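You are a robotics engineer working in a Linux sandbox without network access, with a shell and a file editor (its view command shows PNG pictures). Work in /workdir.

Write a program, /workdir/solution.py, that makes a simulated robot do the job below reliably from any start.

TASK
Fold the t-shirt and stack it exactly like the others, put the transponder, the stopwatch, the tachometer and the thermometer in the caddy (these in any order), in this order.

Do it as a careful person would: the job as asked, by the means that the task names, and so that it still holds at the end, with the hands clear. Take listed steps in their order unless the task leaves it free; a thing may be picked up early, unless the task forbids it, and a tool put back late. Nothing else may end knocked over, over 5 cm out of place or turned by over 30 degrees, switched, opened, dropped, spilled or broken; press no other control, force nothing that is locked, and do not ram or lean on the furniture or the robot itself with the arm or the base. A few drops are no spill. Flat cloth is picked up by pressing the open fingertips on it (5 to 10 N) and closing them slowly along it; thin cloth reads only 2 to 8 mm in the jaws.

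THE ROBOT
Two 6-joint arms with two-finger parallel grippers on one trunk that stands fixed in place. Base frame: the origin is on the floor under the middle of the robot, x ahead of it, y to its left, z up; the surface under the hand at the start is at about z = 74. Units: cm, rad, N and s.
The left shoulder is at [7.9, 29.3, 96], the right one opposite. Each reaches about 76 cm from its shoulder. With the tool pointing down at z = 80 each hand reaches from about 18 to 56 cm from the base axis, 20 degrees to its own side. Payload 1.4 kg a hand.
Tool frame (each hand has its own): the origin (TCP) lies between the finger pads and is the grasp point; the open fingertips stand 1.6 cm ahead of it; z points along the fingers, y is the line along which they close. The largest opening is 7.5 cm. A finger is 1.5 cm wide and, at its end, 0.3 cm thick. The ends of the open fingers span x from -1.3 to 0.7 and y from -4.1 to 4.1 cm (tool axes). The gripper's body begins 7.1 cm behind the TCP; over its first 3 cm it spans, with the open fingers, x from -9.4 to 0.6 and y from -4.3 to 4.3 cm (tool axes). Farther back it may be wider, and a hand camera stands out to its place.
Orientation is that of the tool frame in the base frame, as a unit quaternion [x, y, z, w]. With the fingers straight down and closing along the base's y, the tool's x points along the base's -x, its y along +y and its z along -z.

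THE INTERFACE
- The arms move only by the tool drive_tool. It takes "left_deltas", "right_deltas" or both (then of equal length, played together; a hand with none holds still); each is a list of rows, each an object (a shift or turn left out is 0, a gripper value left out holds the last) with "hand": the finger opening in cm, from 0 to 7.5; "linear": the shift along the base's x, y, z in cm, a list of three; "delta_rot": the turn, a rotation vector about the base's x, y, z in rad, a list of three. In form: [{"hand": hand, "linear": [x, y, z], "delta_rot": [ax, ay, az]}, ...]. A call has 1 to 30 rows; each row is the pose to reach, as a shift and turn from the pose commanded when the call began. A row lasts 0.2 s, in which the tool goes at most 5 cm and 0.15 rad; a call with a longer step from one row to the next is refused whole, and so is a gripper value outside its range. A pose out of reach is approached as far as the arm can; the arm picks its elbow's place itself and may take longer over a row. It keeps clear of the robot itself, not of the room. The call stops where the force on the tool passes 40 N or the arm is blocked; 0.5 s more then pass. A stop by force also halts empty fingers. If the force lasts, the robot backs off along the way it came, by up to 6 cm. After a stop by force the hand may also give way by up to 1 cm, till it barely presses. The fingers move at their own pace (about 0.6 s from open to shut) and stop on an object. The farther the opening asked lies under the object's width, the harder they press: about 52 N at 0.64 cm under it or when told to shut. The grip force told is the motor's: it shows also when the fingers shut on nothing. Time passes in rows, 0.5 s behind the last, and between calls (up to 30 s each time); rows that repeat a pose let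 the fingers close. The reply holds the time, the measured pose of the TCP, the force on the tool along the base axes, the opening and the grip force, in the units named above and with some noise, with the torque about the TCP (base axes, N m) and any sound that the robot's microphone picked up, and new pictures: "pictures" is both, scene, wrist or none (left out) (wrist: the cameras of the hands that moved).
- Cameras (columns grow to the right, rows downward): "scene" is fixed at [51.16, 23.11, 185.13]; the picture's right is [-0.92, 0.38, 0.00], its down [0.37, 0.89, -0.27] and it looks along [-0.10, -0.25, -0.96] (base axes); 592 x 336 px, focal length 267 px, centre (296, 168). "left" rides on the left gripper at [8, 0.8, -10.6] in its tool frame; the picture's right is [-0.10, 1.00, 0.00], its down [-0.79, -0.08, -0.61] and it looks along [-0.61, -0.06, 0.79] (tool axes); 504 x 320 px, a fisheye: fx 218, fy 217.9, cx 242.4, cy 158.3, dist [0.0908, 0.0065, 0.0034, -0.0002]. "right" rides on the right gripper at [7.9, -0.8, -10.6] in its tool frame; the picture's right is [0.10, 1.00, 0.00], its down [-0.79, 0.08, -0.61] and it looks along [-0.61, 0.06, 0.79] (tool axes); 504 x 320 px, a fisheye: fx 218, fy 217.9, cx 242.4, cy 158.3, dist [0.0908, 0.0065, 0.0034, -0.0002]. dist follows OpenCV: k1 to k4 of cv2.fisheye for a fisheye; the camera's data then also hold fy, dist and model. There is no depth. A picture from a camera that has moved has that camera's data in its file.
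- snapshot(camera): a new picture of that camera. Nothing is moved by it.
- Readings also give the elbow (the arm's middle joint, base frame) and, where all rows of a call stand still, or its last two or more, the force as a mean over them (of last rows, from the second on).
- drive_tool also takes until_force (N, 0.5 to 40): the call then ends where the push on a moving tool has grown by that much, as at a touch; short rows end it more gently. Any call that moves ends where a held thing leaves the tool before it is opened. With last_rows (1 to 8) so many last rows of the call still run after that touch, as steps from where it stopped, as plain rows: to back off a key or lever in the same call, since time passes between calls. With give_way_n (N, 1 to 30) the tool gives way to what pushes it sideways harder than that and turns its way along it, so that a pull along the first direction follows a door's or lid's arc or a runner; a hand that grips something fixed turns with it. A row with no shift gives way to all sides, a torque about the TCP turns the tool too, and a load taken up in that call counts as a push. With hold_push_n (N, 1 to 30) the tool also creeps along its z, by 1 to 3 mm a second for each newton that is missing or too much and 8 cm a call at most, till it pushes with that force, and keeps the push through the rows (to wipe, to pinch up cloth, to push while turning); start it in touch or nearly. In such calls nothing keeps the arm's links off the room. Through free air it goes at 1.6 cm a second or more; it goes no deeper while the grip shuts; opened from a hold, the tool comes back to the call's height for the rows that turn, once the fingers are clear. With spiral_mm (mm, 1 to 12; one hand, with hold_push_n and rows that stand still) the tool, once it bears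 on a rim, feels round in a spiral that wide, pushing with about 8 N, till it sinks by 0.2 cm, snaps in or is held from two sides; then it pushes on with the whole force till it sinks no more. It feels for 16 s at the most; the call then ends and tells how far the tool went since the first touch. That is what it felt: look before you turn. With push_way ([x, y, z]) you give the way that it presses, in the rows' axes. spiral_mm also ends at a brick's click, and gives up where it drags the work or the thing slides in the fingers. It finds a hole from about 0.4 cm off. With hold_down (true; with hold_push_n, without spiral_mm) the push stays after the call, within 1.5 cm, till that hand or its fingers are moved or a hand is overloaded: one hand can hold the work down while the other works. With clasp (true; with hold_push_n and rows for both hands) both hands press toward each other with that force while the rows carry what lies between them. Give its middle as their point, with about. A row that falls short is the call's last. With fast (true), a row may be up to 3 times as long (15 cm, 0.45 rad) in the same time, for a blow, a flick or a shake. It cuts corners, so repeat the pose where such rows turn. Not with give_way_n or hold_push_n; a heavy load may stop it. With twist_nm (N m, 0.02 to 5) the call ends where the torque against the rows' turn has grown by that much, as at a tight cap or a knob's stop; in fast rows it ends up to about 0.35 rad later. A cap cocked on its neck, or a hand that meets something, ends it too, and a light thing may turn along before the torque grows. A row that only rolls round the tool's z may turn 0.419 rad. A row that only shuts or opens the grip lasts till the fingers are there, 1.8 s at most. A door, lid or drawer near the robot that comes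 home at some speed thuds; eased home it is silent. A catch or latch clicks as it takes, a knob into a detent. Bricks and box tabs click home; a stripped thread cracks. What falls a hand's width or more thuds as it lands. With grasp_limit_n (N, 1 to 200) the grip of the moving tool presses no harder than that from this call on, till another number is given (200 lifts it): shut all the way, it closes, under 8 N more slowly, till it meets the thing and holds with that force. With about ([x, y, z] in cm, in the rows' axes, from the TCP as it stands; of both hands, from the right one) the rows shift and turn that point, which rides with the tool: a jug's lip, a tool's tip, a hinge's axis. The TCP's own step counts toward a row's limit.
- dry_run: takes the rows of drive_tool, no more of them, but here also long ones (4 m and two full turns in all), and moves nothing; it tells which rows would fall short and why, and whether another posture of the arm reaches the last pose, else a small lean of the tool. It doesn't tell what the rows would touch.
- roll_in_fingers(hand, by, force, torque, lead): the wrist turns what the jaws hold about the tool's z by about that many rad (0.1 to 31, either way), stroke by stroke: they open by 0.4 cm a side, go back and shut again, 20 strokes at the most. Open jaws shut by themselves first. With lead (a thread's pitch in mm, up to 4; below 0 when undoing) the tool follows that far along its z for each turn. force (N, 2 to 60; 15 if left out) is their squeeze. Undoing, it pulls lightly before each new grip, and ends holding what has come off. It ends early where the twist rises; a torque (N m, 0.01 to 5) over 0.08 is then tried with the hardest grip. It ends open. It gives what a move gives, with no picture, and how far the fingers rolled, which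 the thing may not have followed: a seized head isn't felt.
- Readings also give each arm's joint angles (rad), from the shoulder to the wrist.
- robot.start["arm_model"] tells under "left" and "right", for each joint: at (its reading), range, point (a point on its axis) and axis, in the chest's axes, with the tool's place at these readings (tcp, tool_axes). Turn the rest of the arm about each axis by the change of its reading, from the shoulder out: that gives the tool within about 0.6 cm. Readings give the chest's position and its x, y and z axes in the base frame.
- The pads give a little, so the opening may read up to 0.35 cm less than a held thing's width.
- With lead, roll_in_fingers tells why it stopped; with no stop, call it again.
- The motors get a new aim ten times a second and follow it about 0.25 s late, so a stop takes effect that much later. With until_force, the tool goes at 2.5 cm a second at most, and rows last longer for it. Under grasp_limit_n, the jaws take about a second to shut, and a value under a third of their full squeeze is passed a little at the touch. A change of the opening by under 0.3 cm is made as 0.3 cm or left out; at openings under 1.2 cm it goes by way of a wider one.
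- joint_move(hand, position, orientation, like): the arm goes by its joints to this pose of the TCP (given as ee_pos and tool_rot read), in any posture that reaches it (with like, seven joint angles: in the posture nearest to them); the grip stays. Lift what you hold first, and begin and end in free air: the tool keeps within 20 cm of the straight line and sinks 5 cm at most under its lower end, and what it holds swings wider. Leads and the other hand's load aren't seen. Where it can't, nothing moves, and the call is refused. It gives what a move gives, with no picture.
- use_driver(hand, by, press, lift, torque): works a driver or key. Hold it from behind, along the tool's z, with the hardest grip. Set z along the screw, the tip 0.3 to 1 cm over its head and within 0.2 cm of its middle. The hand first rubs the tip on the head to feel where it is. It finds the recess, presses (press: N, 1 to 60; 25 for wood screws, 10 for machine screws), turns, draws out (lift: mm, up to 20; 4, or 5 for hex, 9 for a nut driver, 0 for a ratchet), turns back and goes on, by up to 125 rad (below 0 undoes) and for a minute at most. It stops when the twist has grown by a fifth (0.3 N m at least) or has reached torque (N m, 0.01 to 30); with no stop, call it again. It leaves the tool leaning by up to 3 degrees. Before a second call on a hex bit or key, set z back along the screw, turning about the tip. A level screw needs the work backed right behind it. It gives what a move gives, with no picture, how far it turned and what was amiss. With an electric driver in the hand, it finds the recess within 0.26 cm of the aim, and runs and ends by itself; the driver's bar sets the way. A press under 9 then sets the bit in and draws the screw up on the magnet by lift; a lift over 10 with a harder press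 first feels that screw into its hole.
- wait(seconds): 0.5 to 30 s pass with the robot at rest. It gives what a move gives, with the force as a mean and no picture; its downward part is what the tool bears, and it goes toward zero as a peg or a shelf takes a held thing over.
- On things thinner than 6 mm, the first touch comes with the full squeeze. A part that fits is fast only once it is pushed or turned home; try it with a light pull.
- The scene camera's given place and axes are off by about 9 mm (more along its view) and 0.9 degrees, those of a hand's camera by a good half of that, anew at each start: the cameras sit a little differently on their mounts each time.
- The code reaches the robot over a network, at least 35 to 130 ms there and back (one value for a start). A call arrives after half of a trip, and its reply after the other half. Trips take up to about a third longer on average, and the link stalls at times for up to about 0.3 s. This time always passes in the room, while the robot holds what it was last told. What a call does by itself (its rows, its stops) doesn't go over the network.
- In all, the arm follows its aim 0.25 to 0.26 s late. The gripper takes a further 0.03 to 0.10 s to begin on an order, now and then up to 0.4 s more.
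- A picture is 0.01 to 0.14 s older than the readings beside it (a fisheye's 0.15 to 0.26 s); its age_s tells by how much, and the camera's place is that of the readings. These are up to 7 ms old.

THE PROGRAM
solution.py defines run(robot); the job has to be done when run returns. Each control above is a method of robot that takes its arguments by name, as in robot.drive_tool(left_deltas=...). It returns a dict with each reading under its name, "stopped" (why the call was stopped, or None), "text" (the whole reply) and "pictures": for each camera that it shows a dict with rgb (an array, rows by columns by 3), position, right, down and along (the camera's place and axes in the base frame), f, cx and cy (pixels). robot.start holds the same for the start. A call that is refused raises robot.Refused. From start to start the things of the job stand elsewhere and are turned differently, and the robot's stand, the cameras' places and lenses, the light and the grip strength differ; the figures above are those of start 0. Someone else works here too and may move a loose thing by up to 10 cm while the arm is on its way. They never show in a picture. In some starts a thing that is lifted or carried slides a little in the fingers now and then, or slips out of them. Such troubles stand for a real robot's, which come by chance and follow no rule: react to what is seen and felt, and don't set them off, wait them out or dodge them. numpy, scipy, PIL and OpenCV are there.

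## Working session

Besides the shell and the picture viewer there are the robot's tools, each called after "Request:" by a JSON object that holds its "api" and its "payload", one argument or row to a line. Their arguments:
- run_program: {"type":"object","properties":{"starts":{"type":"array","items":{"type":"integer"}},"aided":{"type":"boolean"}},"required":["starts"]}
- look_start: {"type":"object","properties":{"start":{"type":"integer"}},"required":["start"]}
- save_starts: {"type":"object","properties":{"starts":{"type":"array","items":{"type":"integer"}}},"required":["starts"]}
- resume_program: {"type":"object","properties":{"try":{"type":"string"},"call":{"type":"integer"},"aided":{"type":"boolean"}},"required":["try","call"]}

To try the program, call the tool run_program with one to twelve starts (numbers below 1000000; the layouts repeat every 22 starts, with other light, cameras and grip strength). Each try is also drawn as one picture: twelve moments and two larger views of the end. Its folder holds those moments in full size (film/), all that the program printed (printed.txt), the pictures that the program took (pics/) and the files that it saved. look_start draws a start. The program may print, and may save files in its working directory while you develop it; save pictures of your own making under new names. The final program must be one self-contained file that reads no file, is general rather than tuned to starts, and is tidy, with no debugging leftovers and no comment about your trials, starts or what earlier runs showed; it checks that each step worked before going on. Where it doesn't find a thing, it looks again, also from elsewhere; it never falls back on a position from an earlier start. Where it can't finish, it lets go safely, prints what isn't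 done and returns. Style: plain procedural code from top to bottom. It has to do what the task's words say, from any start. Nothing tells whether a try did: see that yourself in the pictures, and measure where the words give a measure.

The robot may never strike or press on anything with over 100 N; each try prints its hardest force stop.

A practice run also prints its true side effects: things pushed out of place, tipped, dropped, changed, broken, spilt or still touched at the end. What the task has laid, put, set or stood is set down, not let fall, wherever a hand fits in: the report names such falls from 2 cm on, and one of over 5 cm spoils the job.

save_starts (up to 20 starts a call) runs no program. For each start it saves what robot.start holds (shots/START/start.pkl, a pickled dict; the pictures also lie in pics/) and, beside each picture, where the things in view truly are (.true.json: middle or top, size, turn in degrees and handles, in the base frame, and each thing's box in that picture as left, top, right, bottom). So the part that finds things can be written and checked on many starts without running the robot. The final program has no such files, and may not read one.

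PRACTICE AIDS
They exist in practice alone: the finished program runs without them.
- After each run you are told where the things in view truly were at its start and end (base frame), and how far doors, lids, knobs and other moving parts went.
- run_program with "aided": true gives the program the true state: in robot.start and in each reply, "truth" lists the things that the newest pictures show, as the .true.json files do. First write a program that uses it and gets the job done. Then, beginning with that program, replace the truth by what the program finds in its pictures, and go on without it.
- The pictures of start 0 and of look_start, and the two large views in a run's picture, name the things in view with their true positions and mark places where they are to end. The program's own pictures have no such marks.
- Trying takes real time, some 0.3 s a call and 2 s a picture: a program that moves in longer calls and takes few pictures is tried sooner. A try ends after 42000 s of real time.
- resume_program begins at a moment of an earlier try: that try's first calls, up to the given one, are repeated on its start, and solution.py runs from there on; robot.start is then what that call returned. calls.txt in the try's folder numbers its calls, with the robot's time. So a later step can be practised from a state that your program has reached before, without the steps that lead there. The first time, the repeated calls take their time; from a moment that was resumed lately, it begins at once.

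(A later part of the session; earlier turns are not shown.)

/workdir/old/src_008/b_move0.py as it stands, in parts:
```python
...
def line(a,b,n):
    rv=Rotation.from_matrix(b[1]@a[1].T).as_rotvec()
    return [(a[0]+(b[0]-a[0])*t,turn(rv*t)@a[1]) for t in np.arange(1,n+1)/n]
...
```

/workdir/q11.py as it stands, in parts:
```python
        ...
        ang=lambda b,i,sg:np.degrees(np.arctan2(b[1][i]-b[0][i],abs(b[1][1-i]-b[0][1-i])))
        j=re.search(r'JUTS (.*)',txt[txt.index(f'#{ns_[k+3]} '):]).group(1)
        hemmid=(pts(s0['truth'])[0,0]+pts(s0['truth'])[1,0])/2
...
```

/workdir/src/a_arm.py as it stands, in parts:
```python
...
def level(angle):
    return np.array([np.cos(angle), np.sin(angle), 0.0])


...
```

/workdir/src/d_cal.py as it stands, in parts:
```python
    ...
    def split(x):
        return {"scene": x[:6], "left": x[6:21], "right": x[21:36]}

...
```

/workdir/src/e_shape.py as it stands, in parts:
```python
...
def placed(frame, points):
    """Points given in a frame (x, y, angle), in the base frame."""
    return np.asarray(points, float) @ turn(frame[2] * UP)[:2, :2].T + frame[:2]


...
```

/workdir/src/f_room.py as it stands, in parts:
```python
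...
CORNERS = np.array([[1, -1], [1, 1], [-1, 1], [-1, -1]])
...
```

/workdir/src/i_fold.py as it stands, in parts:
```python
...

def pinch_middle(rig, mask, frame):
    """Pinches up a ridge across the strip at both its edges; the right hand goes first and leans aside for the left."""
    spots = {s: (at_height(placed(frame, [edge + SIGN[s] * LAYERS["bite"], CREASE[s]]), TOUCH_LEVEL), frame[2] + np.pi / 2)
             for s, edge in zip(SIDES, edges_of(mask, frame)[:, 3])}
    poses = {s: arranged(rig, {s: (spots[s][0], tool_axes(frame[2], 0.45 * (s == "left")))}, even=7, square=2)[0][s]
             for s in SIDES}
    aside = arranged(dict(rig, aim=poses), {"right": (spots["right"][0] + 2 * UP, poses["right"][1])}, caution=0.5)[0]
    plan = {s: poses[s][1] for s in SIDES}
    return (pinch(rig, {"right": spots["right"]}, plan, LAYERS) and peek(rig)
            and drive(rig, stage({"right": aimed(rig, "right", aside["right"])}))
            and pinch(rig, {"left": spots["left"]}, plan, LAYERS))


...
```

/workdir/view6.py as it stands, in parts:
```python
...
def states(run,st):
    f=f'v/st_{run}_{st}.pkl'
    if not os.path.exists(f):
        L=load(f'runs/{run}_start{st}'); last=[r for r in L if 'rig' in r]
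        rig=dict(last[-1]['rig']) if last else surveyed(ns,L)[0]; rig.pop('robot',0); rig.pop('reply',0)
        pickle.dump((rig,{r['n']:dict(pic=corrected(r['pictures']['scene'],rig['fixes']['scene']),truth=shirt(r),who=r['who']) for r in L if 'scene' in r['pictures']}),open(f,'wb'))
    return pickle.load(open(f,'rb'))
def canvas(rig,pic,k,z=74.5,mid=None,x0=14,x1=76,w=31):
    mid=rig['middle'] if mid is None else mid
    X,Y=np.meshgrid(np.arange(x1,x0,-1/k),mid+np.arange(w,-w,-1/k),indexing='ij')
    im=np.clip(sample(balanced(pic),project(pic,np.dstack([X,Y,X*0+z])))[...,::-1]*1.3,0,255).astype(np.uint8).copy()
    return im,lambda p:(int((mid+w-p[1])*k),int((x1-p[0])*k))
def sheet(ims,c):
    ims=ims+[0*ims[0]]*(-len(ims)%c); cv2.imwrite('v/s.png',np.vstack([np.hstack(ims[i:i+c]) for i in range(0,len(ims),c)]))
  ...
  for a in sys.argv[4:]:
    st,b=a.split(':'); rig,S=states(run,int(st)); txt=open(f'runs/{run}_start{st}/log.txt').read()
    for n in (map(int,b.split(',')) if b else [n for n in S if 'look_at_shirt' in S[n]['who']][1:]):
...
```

```bash
cd /workdir; export OMP_NUM_THREADS=1; cat q14.py; cat ds2.py; cat q8.py; grep -h "^STRIP" runs/024_start*/log.txt | cut -c1-200
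```

```text
# before/after pictures of lays of one kind: q14.py name runs...
from view6 import *
import glob
ims=[]
for run in sys.argv[2:]:
  for d in sorted(glob.glob(f'runs/{run}_start*'),key=lambda d:int(d.split('start')[1])):
    st=int(d.split('start')[1]); txt=open(d+'/log.txt').read()
    parts=re.split(r'(?=^#\d+ t=None real=\d+ \S*look_at_shirt)',txt,flags=re.M)[1:]
    for a,b in zip(parts,parts[1:]):
        m=re.search(r'^RELAY (\w+) .*',a,re.M)
        if not m or not re.match(sys.argv[1],m.group(1)) or 'LANDED' not in a: continue
        rig,S=states(run,st)
        for part in (a,b):
            n=int(part.split()[0][1:]); im,to=canvas(rig,S[n]['pic'],2.6); t=S[n]['truth']
            if t:
                for c,p in zip('ABCDN',t['own_corners']+[t['neck']]): cv2.putText(im,c,to(p),0,0.4,(255,255,0))
            for p in re.findall(r'array\(\[ *([-\d.]+) *, *([-\d.]+) *\]\), ([-\d.]+)',re.search(r'^PINCH.*',a,re.M).group(0)) if part is a else []:
                p=np.array(p,float); cv2.circle(im,to(p),3,(0,255,0),-1); cv2.line(im,to(p),to(p-4.8*level(p[2])),(0,255,0))
            cv2.putText(im,f"{run[1:]}.{st}#{n}" if part is a else '->',(3,12),0,0.4,(0,0,0)); ims.append(im)
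sheet(ims,12); print(len(ims)//2)
# dataset of looks (masks + truth) from runs
from view6 import *
import glob
out=pickle.load(open('v/ds2.pkl','rb')) if os.path.exists('v/ds2.pkl') else []
for run in sys.argv[1:]:
  if run=='old':
    for o in pickle.load(open('v/ds.pkl','rb')):
        T={x['name']:x for x in o['all'][::-1]}; p=o['pile']; c=T['caddy']['centre'] if 'caddy' in T else [28,p['centre'][1]+72]
        rig=dict(boxes=dict(pile=(*p['centre'][:2],np.radians(p['yaw']+90),*PILE_HALF,PILE_TOP)),middle=(p['centre'][1]+c[1]+2.3)/2)
        m,w=shirt_mask(rig,o['pic'])
        if m is not None and area_of(m)>500: out.append(dict(tag=o['tag'],rig=rig,pic=o['pic'],truth=o['truth'],mask=m,white=w,who='old'))
    continue
  for d in sorted(glob.glob(f'runs/{run}_start*'),key=lambda d:int(d.split('start')[1])):
    st=int(d.split('start')[1])
    try: rig,S=states(run,st)
    except Exception as e: print(d,repr(e)); continue
    if 'middle' not in rig: print(d,'no middle'); continue
    for n,s in S.items():
        if 'look_at_shirt' in s['who'] and s['truth']:
            m,w=shirt_mask(rig,s['pic'])
            if m is not None and area_of(m)>500: out.append(dict(tag=f'{run[1:]}.{st}#{n}',rig=rig,mask=m,white=w,**s))
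pickle.dump(out,open('v/ds2.pkl','wb')); import collections; print(collections.Counter((o['tag'][:2],o['who']) for o in out))
from view6 import *
ims=[]
for a in sys.argv[1:]:
  run,st=a.split(':'); rig,S=states(run,int(st)); P=np.array(rig['boxes']['pile'])
  for n,s in S.items():
    if 'strip/peek' in s['who'] or 'neatly' in s['who']:
        im,to=canvas(rig,s['pic'],7,80.5,P[1],P[0]-21,P[0]+21,21); cv2.polylines(im,[np.array([to(q) for q in placed(P+[0,0,.035,0,0,0],CORNERS*[12.2,10.75])])],True,(0,255,0))
        cv2.putText(im,f"{run}:{st}#{n}",(3,15),0,0.5,(0,255,255)); ims.append(im)
sheet(ims,6)
STRIP [10.3 10.4 10.5 10.3 10.3 10.2 10. ] [11.8  9.6  9.8 10.1 10.1 10.3 10.6] neck 0.07 [ 0.6 -0.4] v [-1.4 -0.9 47.1] umax 12.2 white 63.0625 axis -1.4 0.017
STRIP [11.  10.6  9.9  9.4  9.2  9.6 11.1] [ 9.6 10.3 10.8 10.7 10.5  9.8  9. ] neck 0.09 [-2.3  0.3] v [-0.4  0.1 47.1] umax 11.2 white 50.3125 axis 3.1 -0.019
STRIP [12.2 11.2 10.4  9.6  9.5 12.5 13.2] [ 9.5 10.9 11.4 12.1 11.9 11.2 10.5] neck 0.11 [-0.2 -0.3] v [-0.2  0.6 47.7] umax 13.3 white 26.25 axis 2.9 -0.059
STRIP [ 9.   9.3  9.6  9.8 10.3 10.8 11.6] [ 7.9  9.3 10.4 10.8 10.6 10.5 10.1] neck 0.19 [-2.5  1.4] v [-1.4  0.  47.9] umax 11.6 white 61.0625 axis -1.0 0.057
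STRIP [ 9.5  9.8 10.5 10.3 10.   9.8  9. ] [10.4 10.  10.   9.5  9.2  8.8 11. ] neck 0.2 [1.1 0.1] v [ 0.6  1.4 47.3] umax 11.0 white 0.0 axis -0.7 -0.002
STRIP [ 8.9 10.2 10.2 10.2  9.7  9.5  8.8] [10.4 10.1  9.6  9.3  9.   8.7 10.4] neck 0.15 [ 0.2 -0.7] v [-0.3  1.  47.3] umax 10.5 white 0.0 axis -0.6 0.004
STRIP [ 9.7 10.1 10.2 10.2  9.7  9.6  9.3] [10.3 10.   9.9  9.8  9.6  9.8  9.7] neck 0.16 [-0.8 -0.3] v [-0.9  0.1 47.2] umax 10.6 white 64.0 axis -0.1 0.018
STRIP [ 9.8 10.  10.1 10.3 10.4 10.4 10.5] [10.2 10.  10.1 10.1 10.1 10.1 10.8] neck 0.07 [-1. -0.] v [-1.1 -0.1 47.3] umax 10.9 white 62.1875 axis -1.6 0.048
STRIP [ 9.   9.4  9.3  9.5  9.7 10.1 11.3] [ 7.4  8.8 10.2 10.8 10.8 10.3  9.3] neck 0.24 [-1.6  0.3] v [ 3.1  3.8 47.9] umax 11.3 white 58.1875 axis -1.2 0.046
STRIP [ 9.4 11.  11.2 11.1 10.6 10.1 10.2] [11.8  9.7 10.  10.2 10.4 10.5 10.9] neck 0.17 [ 2.6 -0.7] v [ 0.9  1.5 46.8] umax 11.8 white 58.3125 axis -1.7 0.007
STRIP [7.8 9.2 9.7 9.8 9.8 9.7 9.5] [ 9.7  8.7  9.   9.2  9.1  9.2 10.5] neck 0.1 [ 1.2 -1.1] v [-0.3  0.2 47.1] umax 10.6 white 65.625 axis -1.9 0.03
STRIP [10.4 10.4 10.2 10.   9.9  9.6 10.8] [ 8.9 10.2 10.1 10.7 10.9 10.7  9.8] neck 0.29 [-1.4 -1.7] v [ 1.8  2.8 48.3] umax 11.3 white 39.875 axis -0.1 0.028
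STRIP [10.6 10.   9.9  9.8  9.7  9.7  9.7] [10.  10.  10.2 10.1 10.1  9.8  9.2] neck 0.32 [ 0.7 -1.4] v [ 0.1  1.2 47.1] umax 10.6 white 62.9375 axis 0.3 -0.006
STRIP [ 6.7  8.5 10.  11.  10.7 10.3  9.5] [ 8.   8.7  9.   9.4  9.8 10.2 11.3] neck 0.22 [2.1 0.1] v [ 0.9  2.1 47. ] umax 11.4 white 0.0 axis -1.3 0.016
STRIP [10.  10.6 10.6 10.6 11.2 11.6 10.8] [10.8 11.4 11.8 11.7 11.6  7.6 10.8] neck 0.38 [ 3.2 -4.1] v [ 2.7  4.1 47.2] umax 11.8 white 0.0 axis -0.8 -0.034
STRIP [10.3  9.4  8.8  8.9  8.8  8.8  9. ] [10.1 10.2  9.   9.   8.7  8.4  9.1] neck 0.13 [ 0.5 -1. ] v [ 1.   2.2 47.9] umax 10.8 white 60.4375 axis -3.6 0.081
STRIP [9.4 9.5 9.5 9.4 9.4 9.2 8.8] [10.8  8.7  9.1  9.2  9.   9.1  9.4] neck 0.18 [ 0.9 -0.4] v [-0.7 -0.3 47. ] umax 11.0 white 61.3125 axis -1.8 0.037
STRIP [ 8.8 10.  10.  10.   9.7  9.4  9.2] [10.5  9.5  9.3  9.   9.3  9.3  9.6] neck 0.11 [ 0.7 -2.1] v [ 3.6  4.  47.8] umax 10.5 white 64.75 axis -2.6 0.057
STRIP [ 8.2  9.8 10.6 11.  10.4 10.   9.5] [ 9.4  9.5  9.7  9.8  9.9 10.  10.7] neck 0.14 [ 0.8 -0.2] v [ 0.2  1.2 47.1] umax 11.0 white 0.0 axis -1.6 0.037
STRIP [9.3 9.8 9.8 9.9 9.7 9.5 9. ] [10.1  9.9  9.6  9.2  9.   8.9 10.4] neck 0.12 [0.7 0. ] v [ 0.   1.1 47.2] umax 10.5 white 0.0 axis -1.3 0.012
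STRIP [ 9.8 10.3 10.5 10.4 10.1 10.1  9.4] [10.7 10.2  9.8  9.6  9.7 10.2 10.5] neck 0.22 [0.5 0.3] v [-0.1  0.6 47.4] umax 10.7 white 59.75 axis -1.8 0.053
STRIP [11.2 11.4 11.4 11.3 10.9 11.3 10.7] [11.3 11.4 11.5 11.3 11.  10.6 10.8] neck 0.4 [ 2.4 -1.1] v [ 0.8  1.2 47.5] umax 11.5 white 0.0 axis -1.5 -0.005
STRIP [8.4 8.7 9.  9.4 9.5 9.3 9.2] [8.5 8.8 8.9 9.1 9.4 9.3 9.5] neck 0.21 [-0.3  0.4] v [-0.2  0.4 47.1] umax 9.5 white 61.5 axis -1.1 0.033
STRIP [10.6 10.7 10.7 10.7 10.5 10.4 10.3] [10.6 10.5 10.4 10.9 11.  10.6 10.2] neck 0.17 [0. 0.] v [ 0.2  0.7 47.1] umax 11.0 white 57.9375 axis -0.6 0.049
STRIP [10.3 10.2 10.5 10.6 10.6 10.9 11.1] [ 9.7 10.3 10.7 11.  11.  10.9 10.8] neck 0.13 [-2.4 -0.7] v [ 0.4  0.6 47.2] umax 11.2 white 54.75 axis 2.0 0.006
STRIP [ 9.7  9.9 10.1  9.9  9.8  9.6  9.3] [10.4  9.9  9.8  9.8  9.8  9.8  9.5] neck 0.2 [-0.5 -0.6] v [-0.7  0.2 47.2] umax 10.5 white 59.8125 axis -1.2 0.049
STRIP [10.5 10.2 10.3 10.7 10.7 10.9 11.2] [ 9.   9.9 11.  11.9 11.9 10.9 10.2] neck 0.17 [-1.8 -1.8] v [-2.5 -0.5 47.5] umax 12.0 white 58.25 axis 1.1 0.002
STRIP [10.5 10.6 10.6 10.7 10.3 10.   9.6] [11.3 10.4 10.2 10.1 10.1 10.3 10.4] neck 0.12 [0.1 0.7] v [-0.4  0.2 47.1] umax 11.5 white 61.1875 axis -1.0 0.036
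STRIP [ 9.  10.  10.4 10.1  9.5  9.3  8.5] [11.3  9.4  8.6  8.5  8.4  9.5 10.6] neck 0.14 [1.2 0.3] v [-0.6 -0.  47.2] umax 11.6 white 0.0 axis -0.2 -0.011
STRIP [9.4 9.5 9.5 9.5 9.4 9.3 9.1] [9.8 9.4 9.5 9.4 9.2 9.1 9.3] neck 0.23 [-0.9 -0.3] v [-0.9  0.1 47.2] umax 9.8 white 62.8125 axis -1.1 0.038
STRIP [ 8.2  9.8 10.   9.9  9.8  9.9  9.8] [ 9.1  9.1  9.5  9.7  9.8 10.  10. ] neck 0.17 [ 0.8 -0.4] v [ 0.2  1.  47.4] umax 10.1 white 59.75 axis -0.9 0.027
STRIP [ 9.8 10.1 10.1 10.1 10.   9.7  9.3] [10.1  9.8 10.1 10.1  9.9  9.6  9.2] neck 0.19 [ 0.4 -0.6] v [ 0.2  0.5 47. ] umax 10.1 white 60.5625 axis 0.2 -0.007
```

```bash
cd /workdir; export OMP_NUM_THREADS=1; python q14.py fold 024
```

```text
32
```

View /workdir/v/s.png

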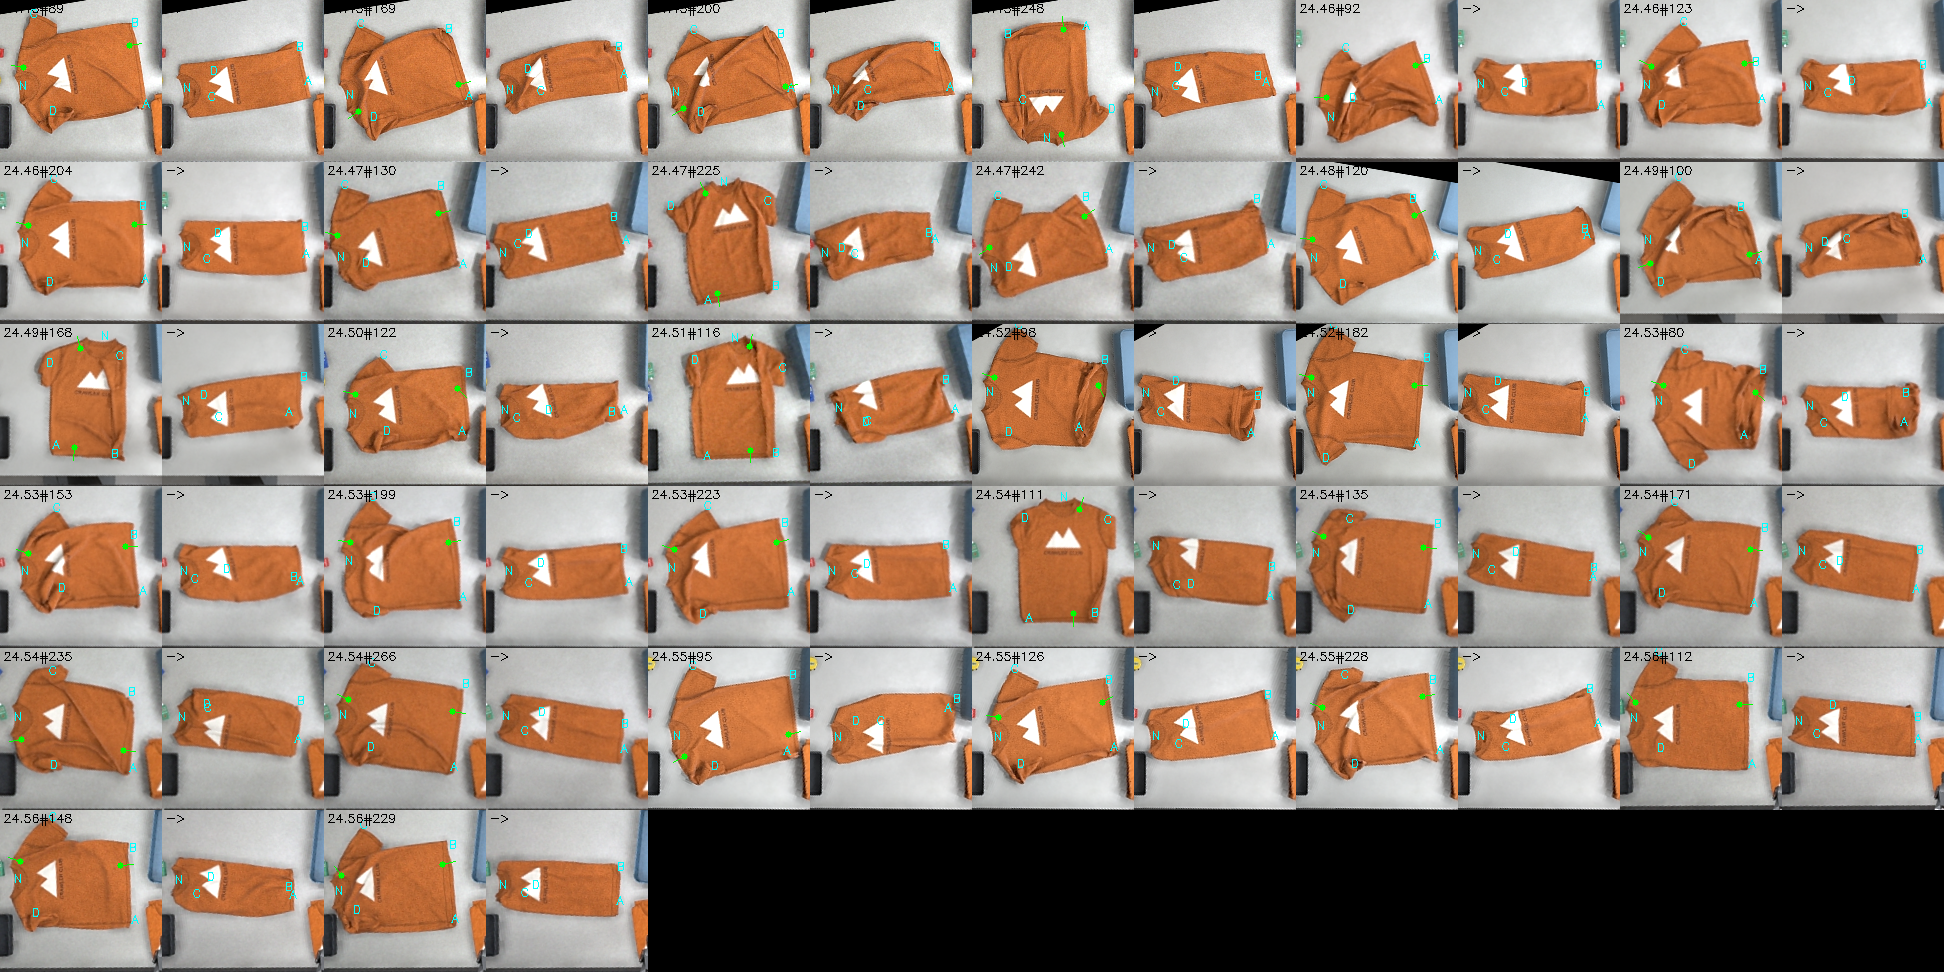

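```bash
cd /workdir; export OMP_NUM_THREADS=1; cat > q16.py <<'E'
# strips and how they ended on the pile
from view6 import *
import glob
ims=[]
for run in sys.argv[1:]:
  for d in sorted(glob.glob(f'runs/{run}_start*'),key=lambda d:int(d.split('start')[1])):
    st=int(d.split('start')[1]); txt=open(d+'/log.txt').read()
    if 'JUTS' not in txt: continue
    rig,S=states(run,st); P=np.array(rig['boxes']['pile']); last=None
    for n,s in S.items():
        if 'look_at_shirt' in s['who']: last=n
        if 'neatly' in s['who']:
            rest=txt[txt.index(f'#{n} '):]; j=re.search(r'JUTS (.*)',rest).group(1); e=re.search(r'^END (\w+)',rest,re.M).group(1)
            if last:
                im,to=canvas(rig,S[last]['pic'],5,75.2,None,26,62,30); t=S[last]['truth']
                im=cv2.resize(np.ascontiguousarray(np.rot90(im,-1)),(180,300))
                cv2.putText(im,f"{run}:{st}#{last}",(3,15),0,0.5,(0,0,0)); ims.append(im)
            im,to=canvas(rig,s['pic'],300/36,80.5,P[1],P[0]-18,P[0]+18,18); im=im[:300,:300].copy(); cv2.polylines(im,[np.array([to(q) for q in placed(P+[0,0,.035,0,0,0],CORNERS*[12.2,10.75])])],True,(0,255,0))
            cv2.putText(im,f"#{n} {j} {e}",(3,15),0,0.5,(0,255,255)); ims[-1]=np.hstack([ims[-1],im]) if last else None
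sheet(ims,4)
E
python q16.py 024
```

```text
(no output)
```

View /workdir/v/s.png

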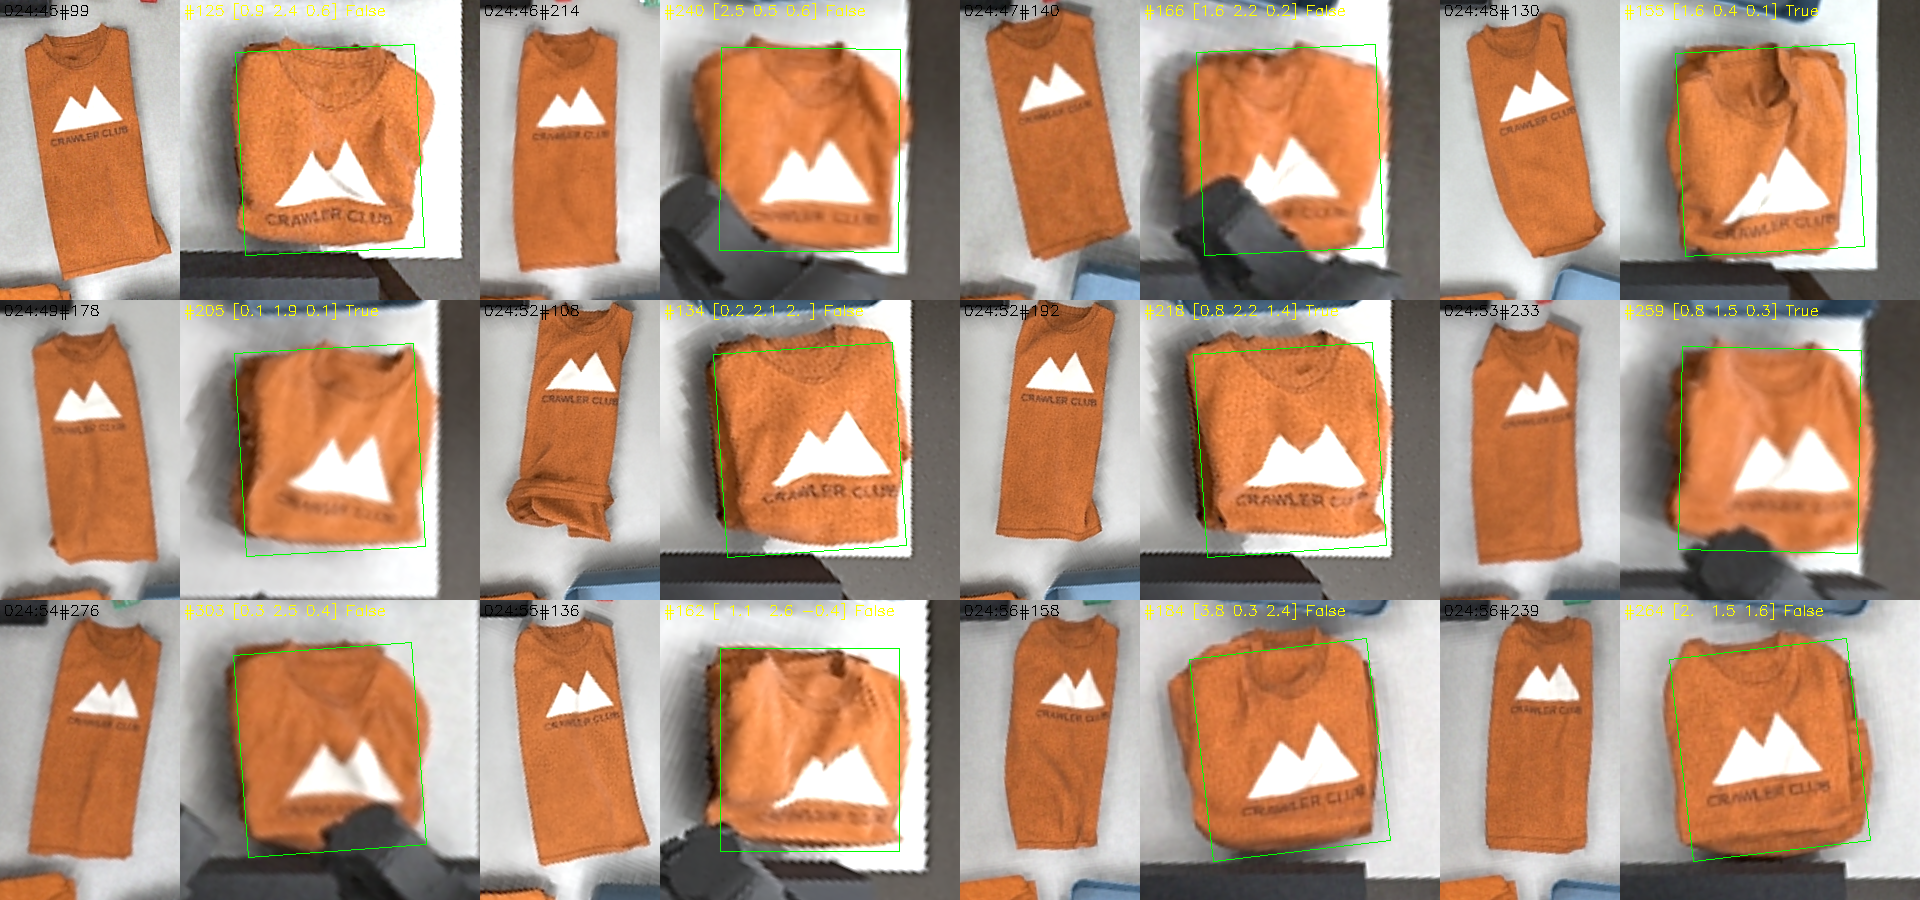

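```bash
cd /workdir; export OMP_NUM_THREADS=1; cat view9.py; python view9.py 024:45 024:46 024:47 024:48 024:49 024:50; cp v/s.png v/s1.png;  python view9.py 024:51 024:52 024:53 024:54 024:55 024:56; cp v/s.png v/s2.png
```

```text
# view9.py run start: strip, hanging, landed and final views
from view6 import *
ims=[]
for a in sys.argv[1:]:
  run,st=a.split(':'); rig,S=states(run,int(st)); L=load(f'runs/{run}_start{st}'); P=np.array(rig['boxes']['pile'])
  for i,r in enumerate(L):
    if not r['pictures']: continue
    c,p=list(r['pictures'].items())[0]; w=r['who']
    if c=='scene' and (i+1<len(L) and 'stack_strip/pinch' in L[i+1]['who'] or 'neatly' in w):
        if 'neatly' in w:
            im,to=canvas(rig,S[r['n']]['pic'],8,80.5,P[1],P[0]-18.75,P[0]+18.75,29.5); cv2.polylines(im,[np.array([to(q) for q in placed(P,CORNERS*[12.2,10.75])])],True,(0,255,0))
        else: im,to=canvas(rig,S[r['n']]['pic'],8,75,None,25,62.5,29.5)
        t=S[r['n']]['truth']
        if t:
            for k,q in zip('ABCDN',t['own_corners']+[t['neck']]): cv2.putText(im,k,to(q),0,0.45,(255,255,0))
    elif c!='scene' and ('strip/peek' in w or 'neatly' in w): im=p['rgb'][:,:,::-1]
    else: continue
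    im=cv2.resize(im,(472,300)); cv2.putText(im,f"{run}:{st}#{r['n']}{c[0]}",(3,15),0,0.5,(0,255,255)); ims.append(im)
sheet(ims,4)
```

View /workdir/v/s1.png

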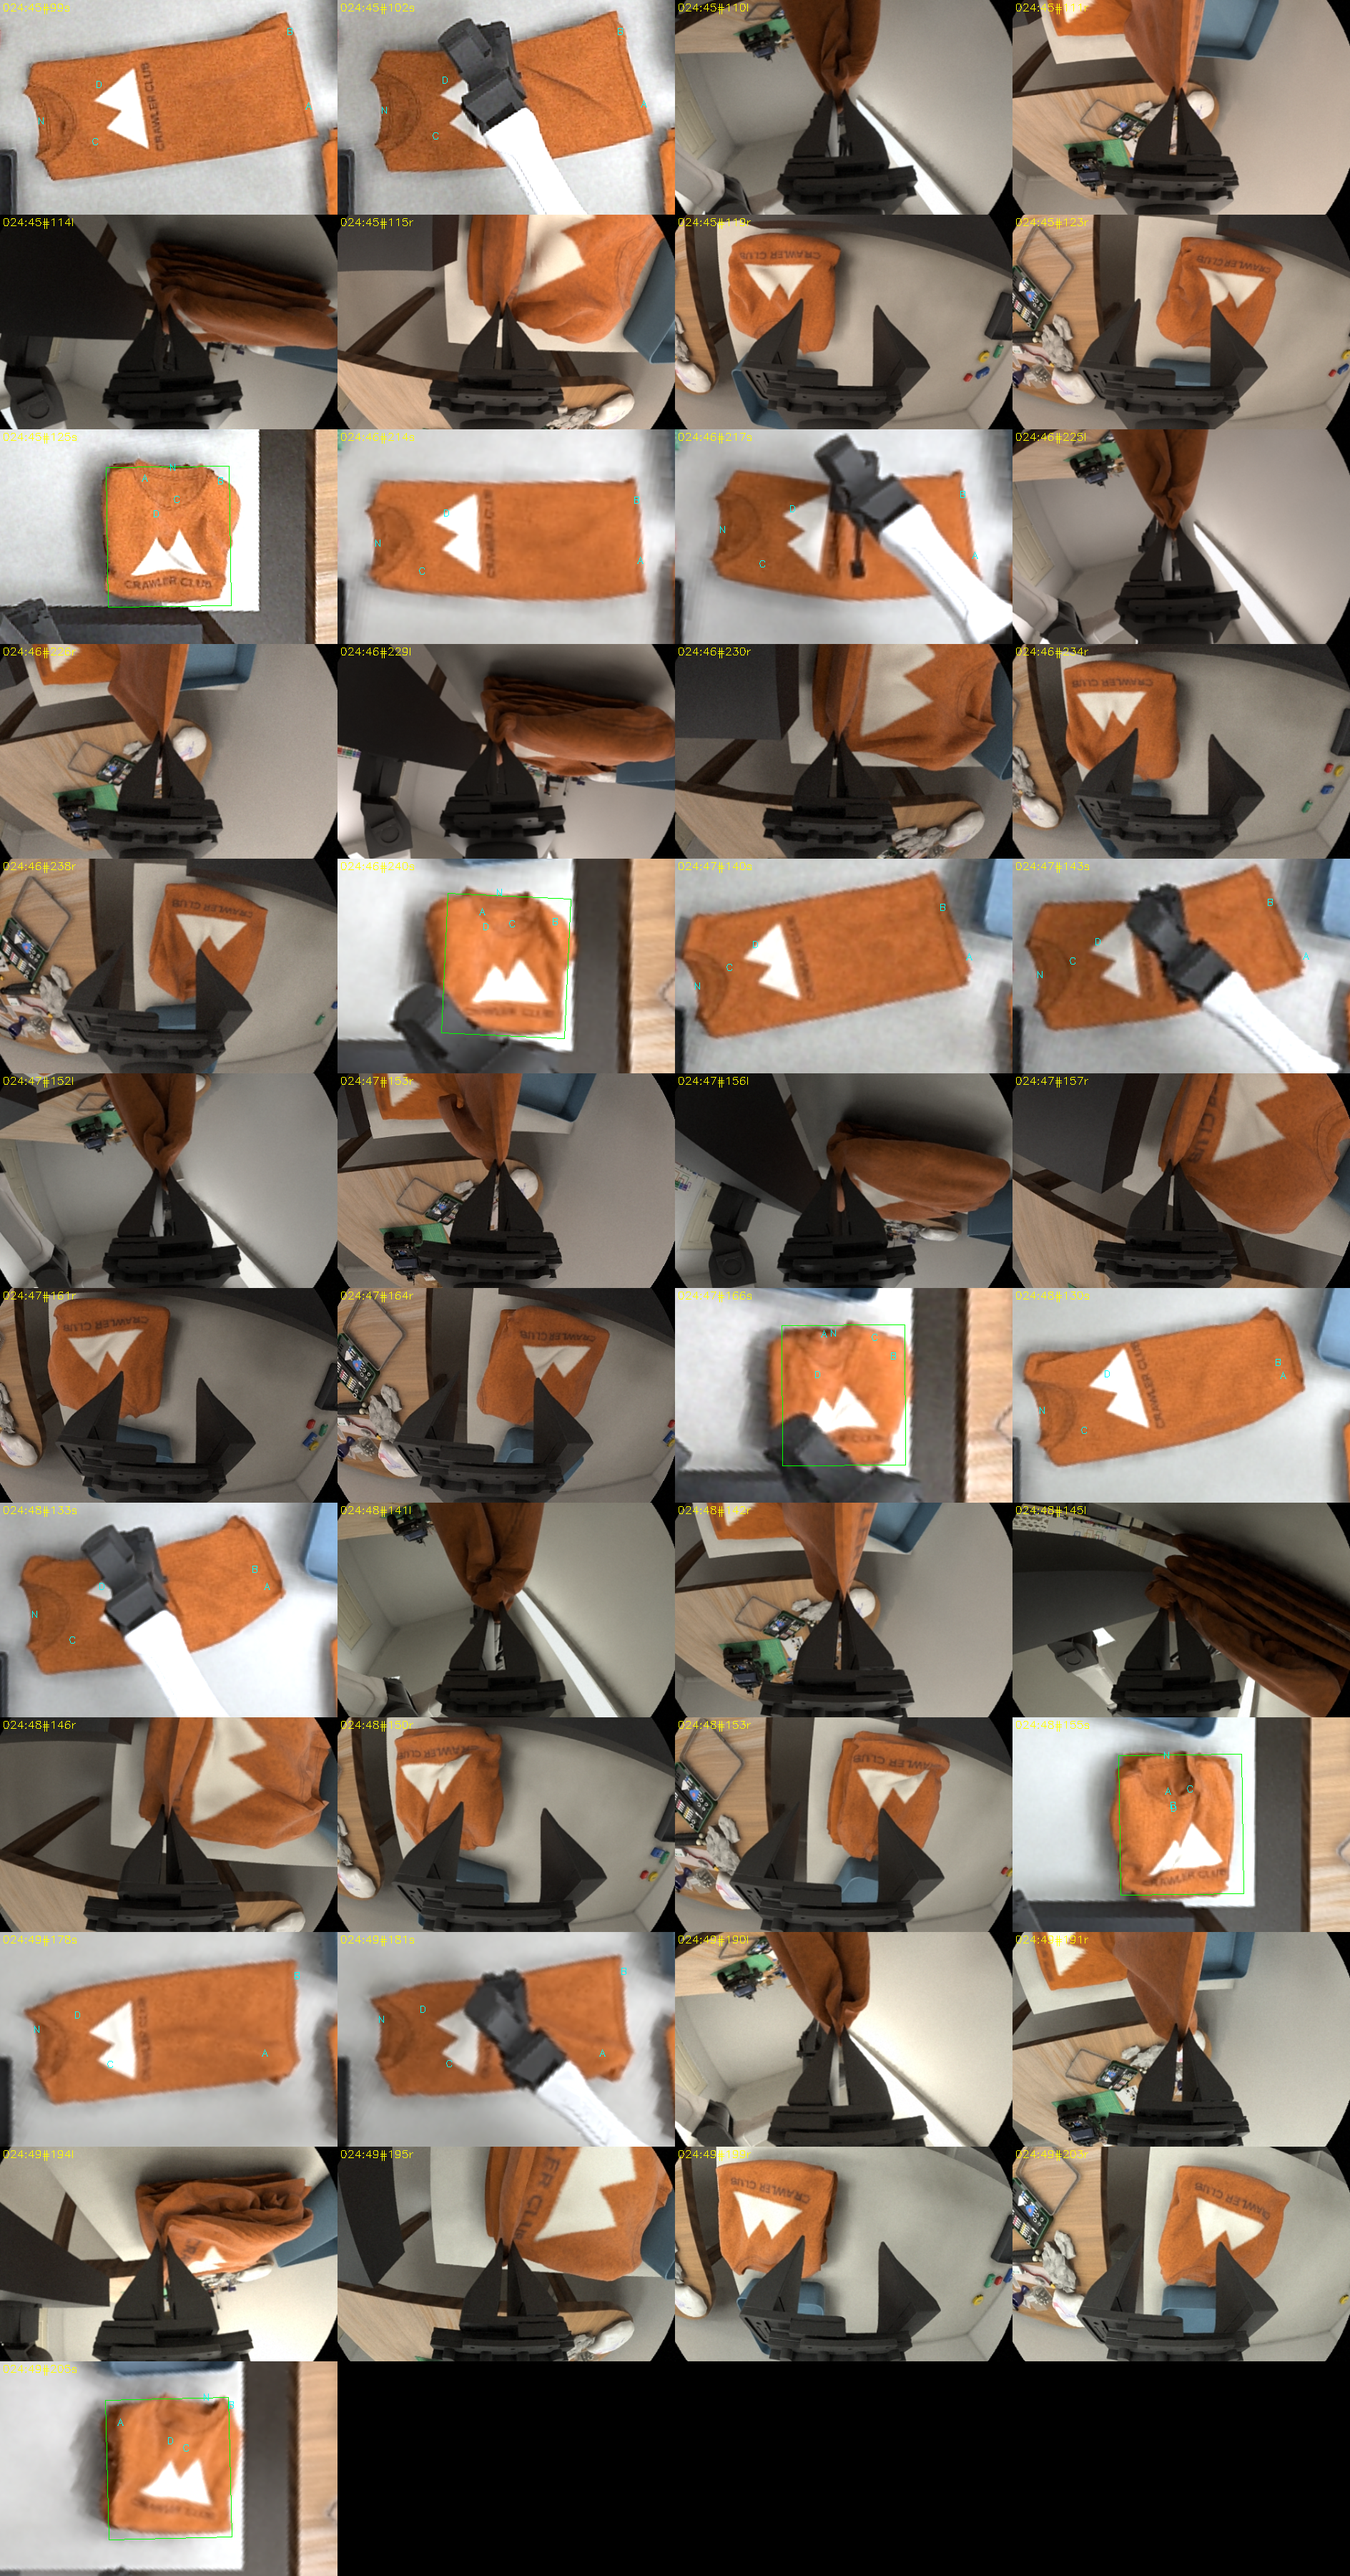

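```bash
cd /workdir; export OMP_NUM_THREADS=1; cat > q17.py <<'E'
# all looks of a run with the lay that followed: q17.py run starts
from view6 import *
ims=[]; run=sys.argv[1]
for st in map(int,sys.argv[2:]):
    txt=open(f'runs/{run}_start{st}/log.txt').read(); rig,S=states(run,st)
    for a in re.split(r'(?=^#\d+ t=None real=\d+ \S*look_at_shirt)',txt,flags=re.M)[2:]:
        n=int(a.split()[0][1:]); m=re.search(r'^RELAY (\w+) .*',a,re.M)
        if n not in S: continue
        im,to=canvas(rig,S[n]['pic'],2.35); t=S[n]['truth']
        for c,p in zip('ABCDN',t['own_corners']+[t['neck']]) if t else []: cv2.putText(im,c,to(p),0,0.33,(255,255,0))
        q=re.search(r'^PINCH.*',a,re.M)
        for p in re.findall(r'array\(\[ *([-\d.]+) *, *([-\d.]+) *\]\), ([-\d.]+)',q.group(0)) if q else []:
            p=np.array(p,float); cv2.circle(im,to(p),3,(0,255,0),-1); cv2.line(im,to(p),to(p-4.8*level(p[2])),(0,255,0))
        cv2.putText(im,f"{st}#{n}",(3,11),0,0.38,(0,0,0))
        cv2.putText(im,m.group(1)+'*'*m.group(0).endswith('True')+' x'*('LANDED' not in a) if m else 'stack' if 'pinch_middle' in a else 'open',(40,141),0,0.45,(0,0,220)); ims.append(im)
sheet(ims,13)
E
python q17.py 024 45 46 47 48 49 50
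```

```text
(no output)
```

View /workdir/v/s.png

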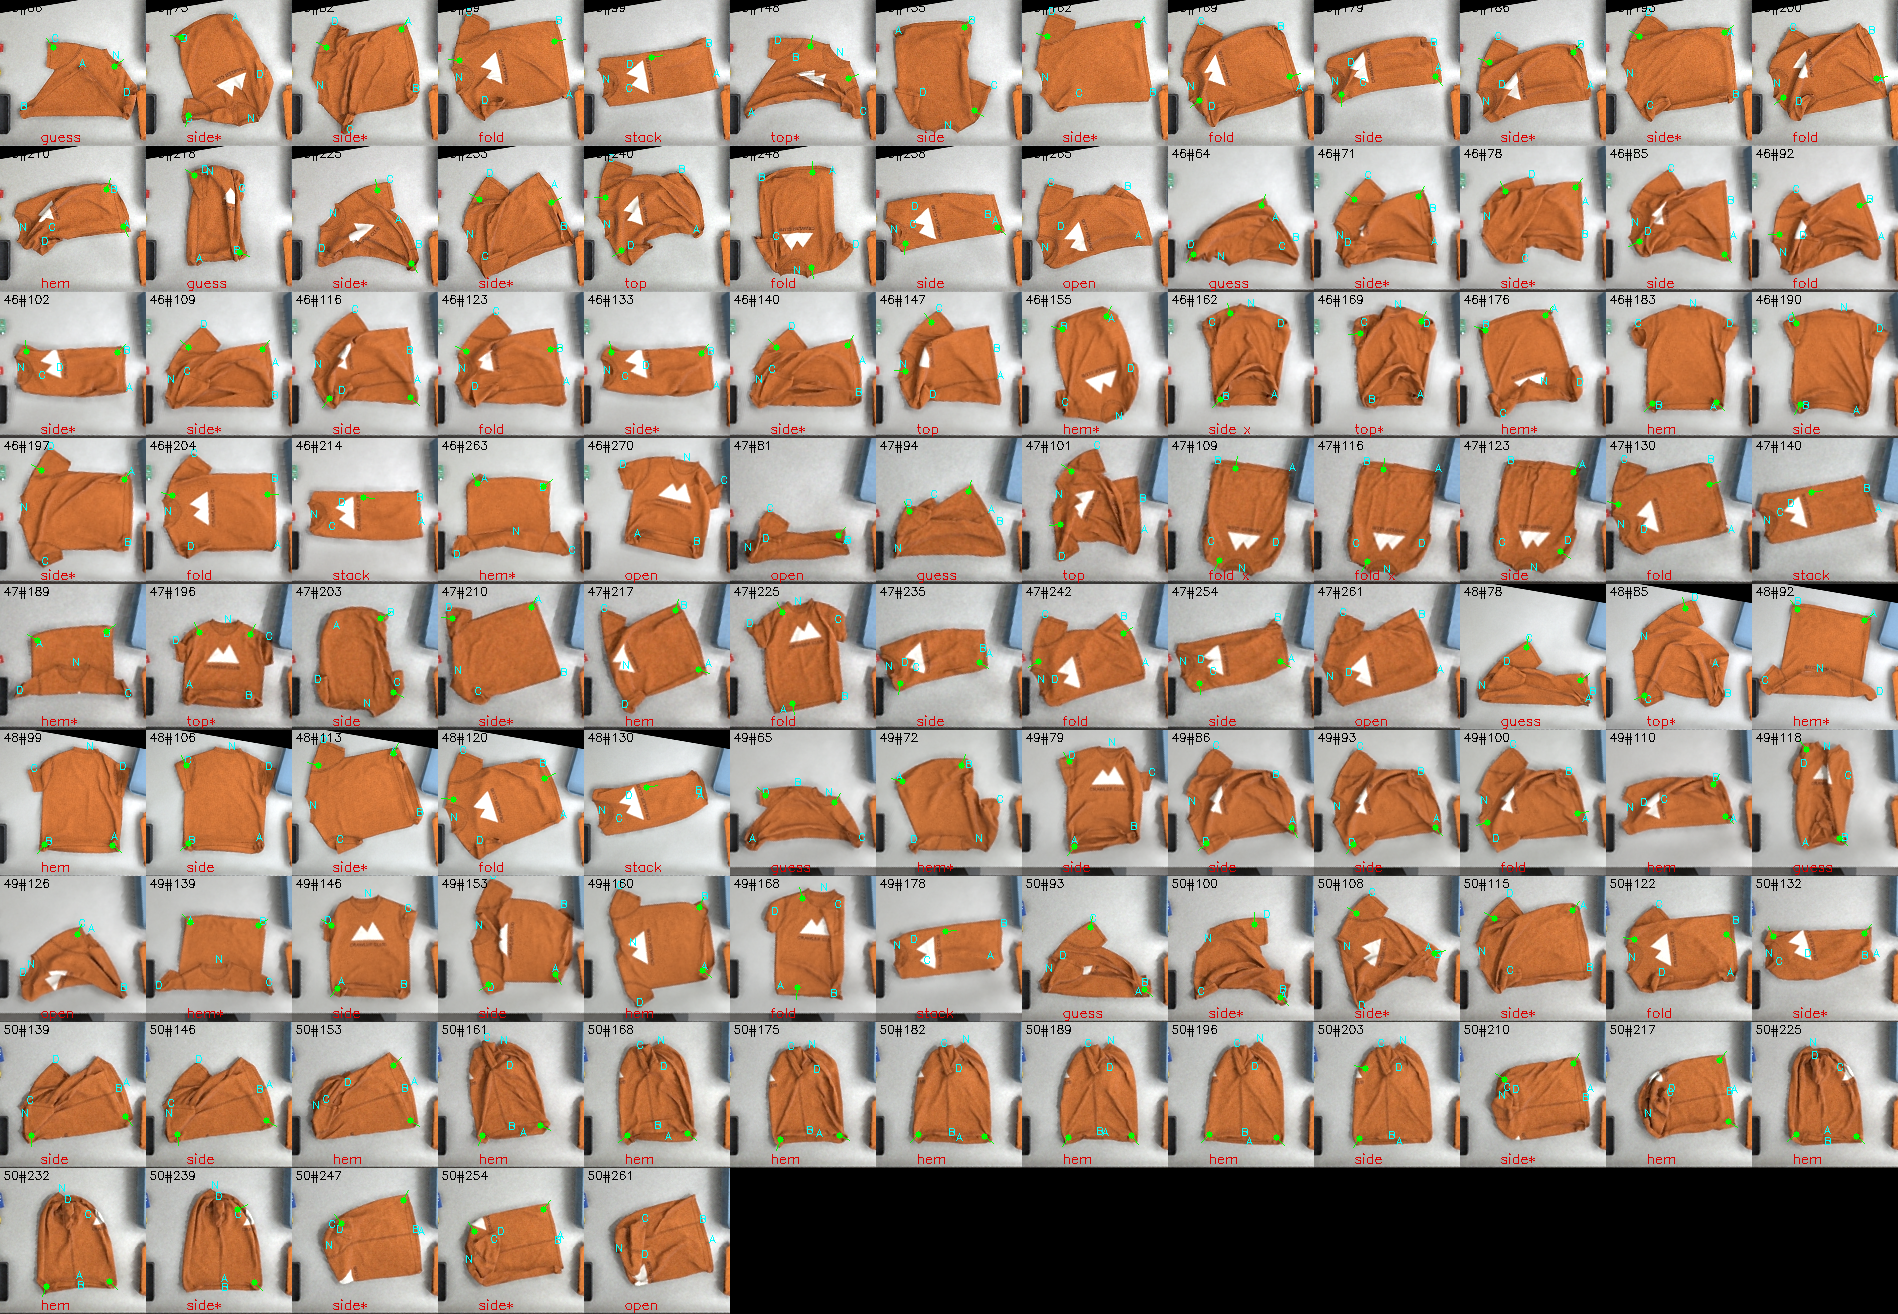

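```bash
cd /workdir; export OMP_NUM_THREADS=1; python q17.py 024 51 52 53 54 55 56
```

```text
(no output)
```

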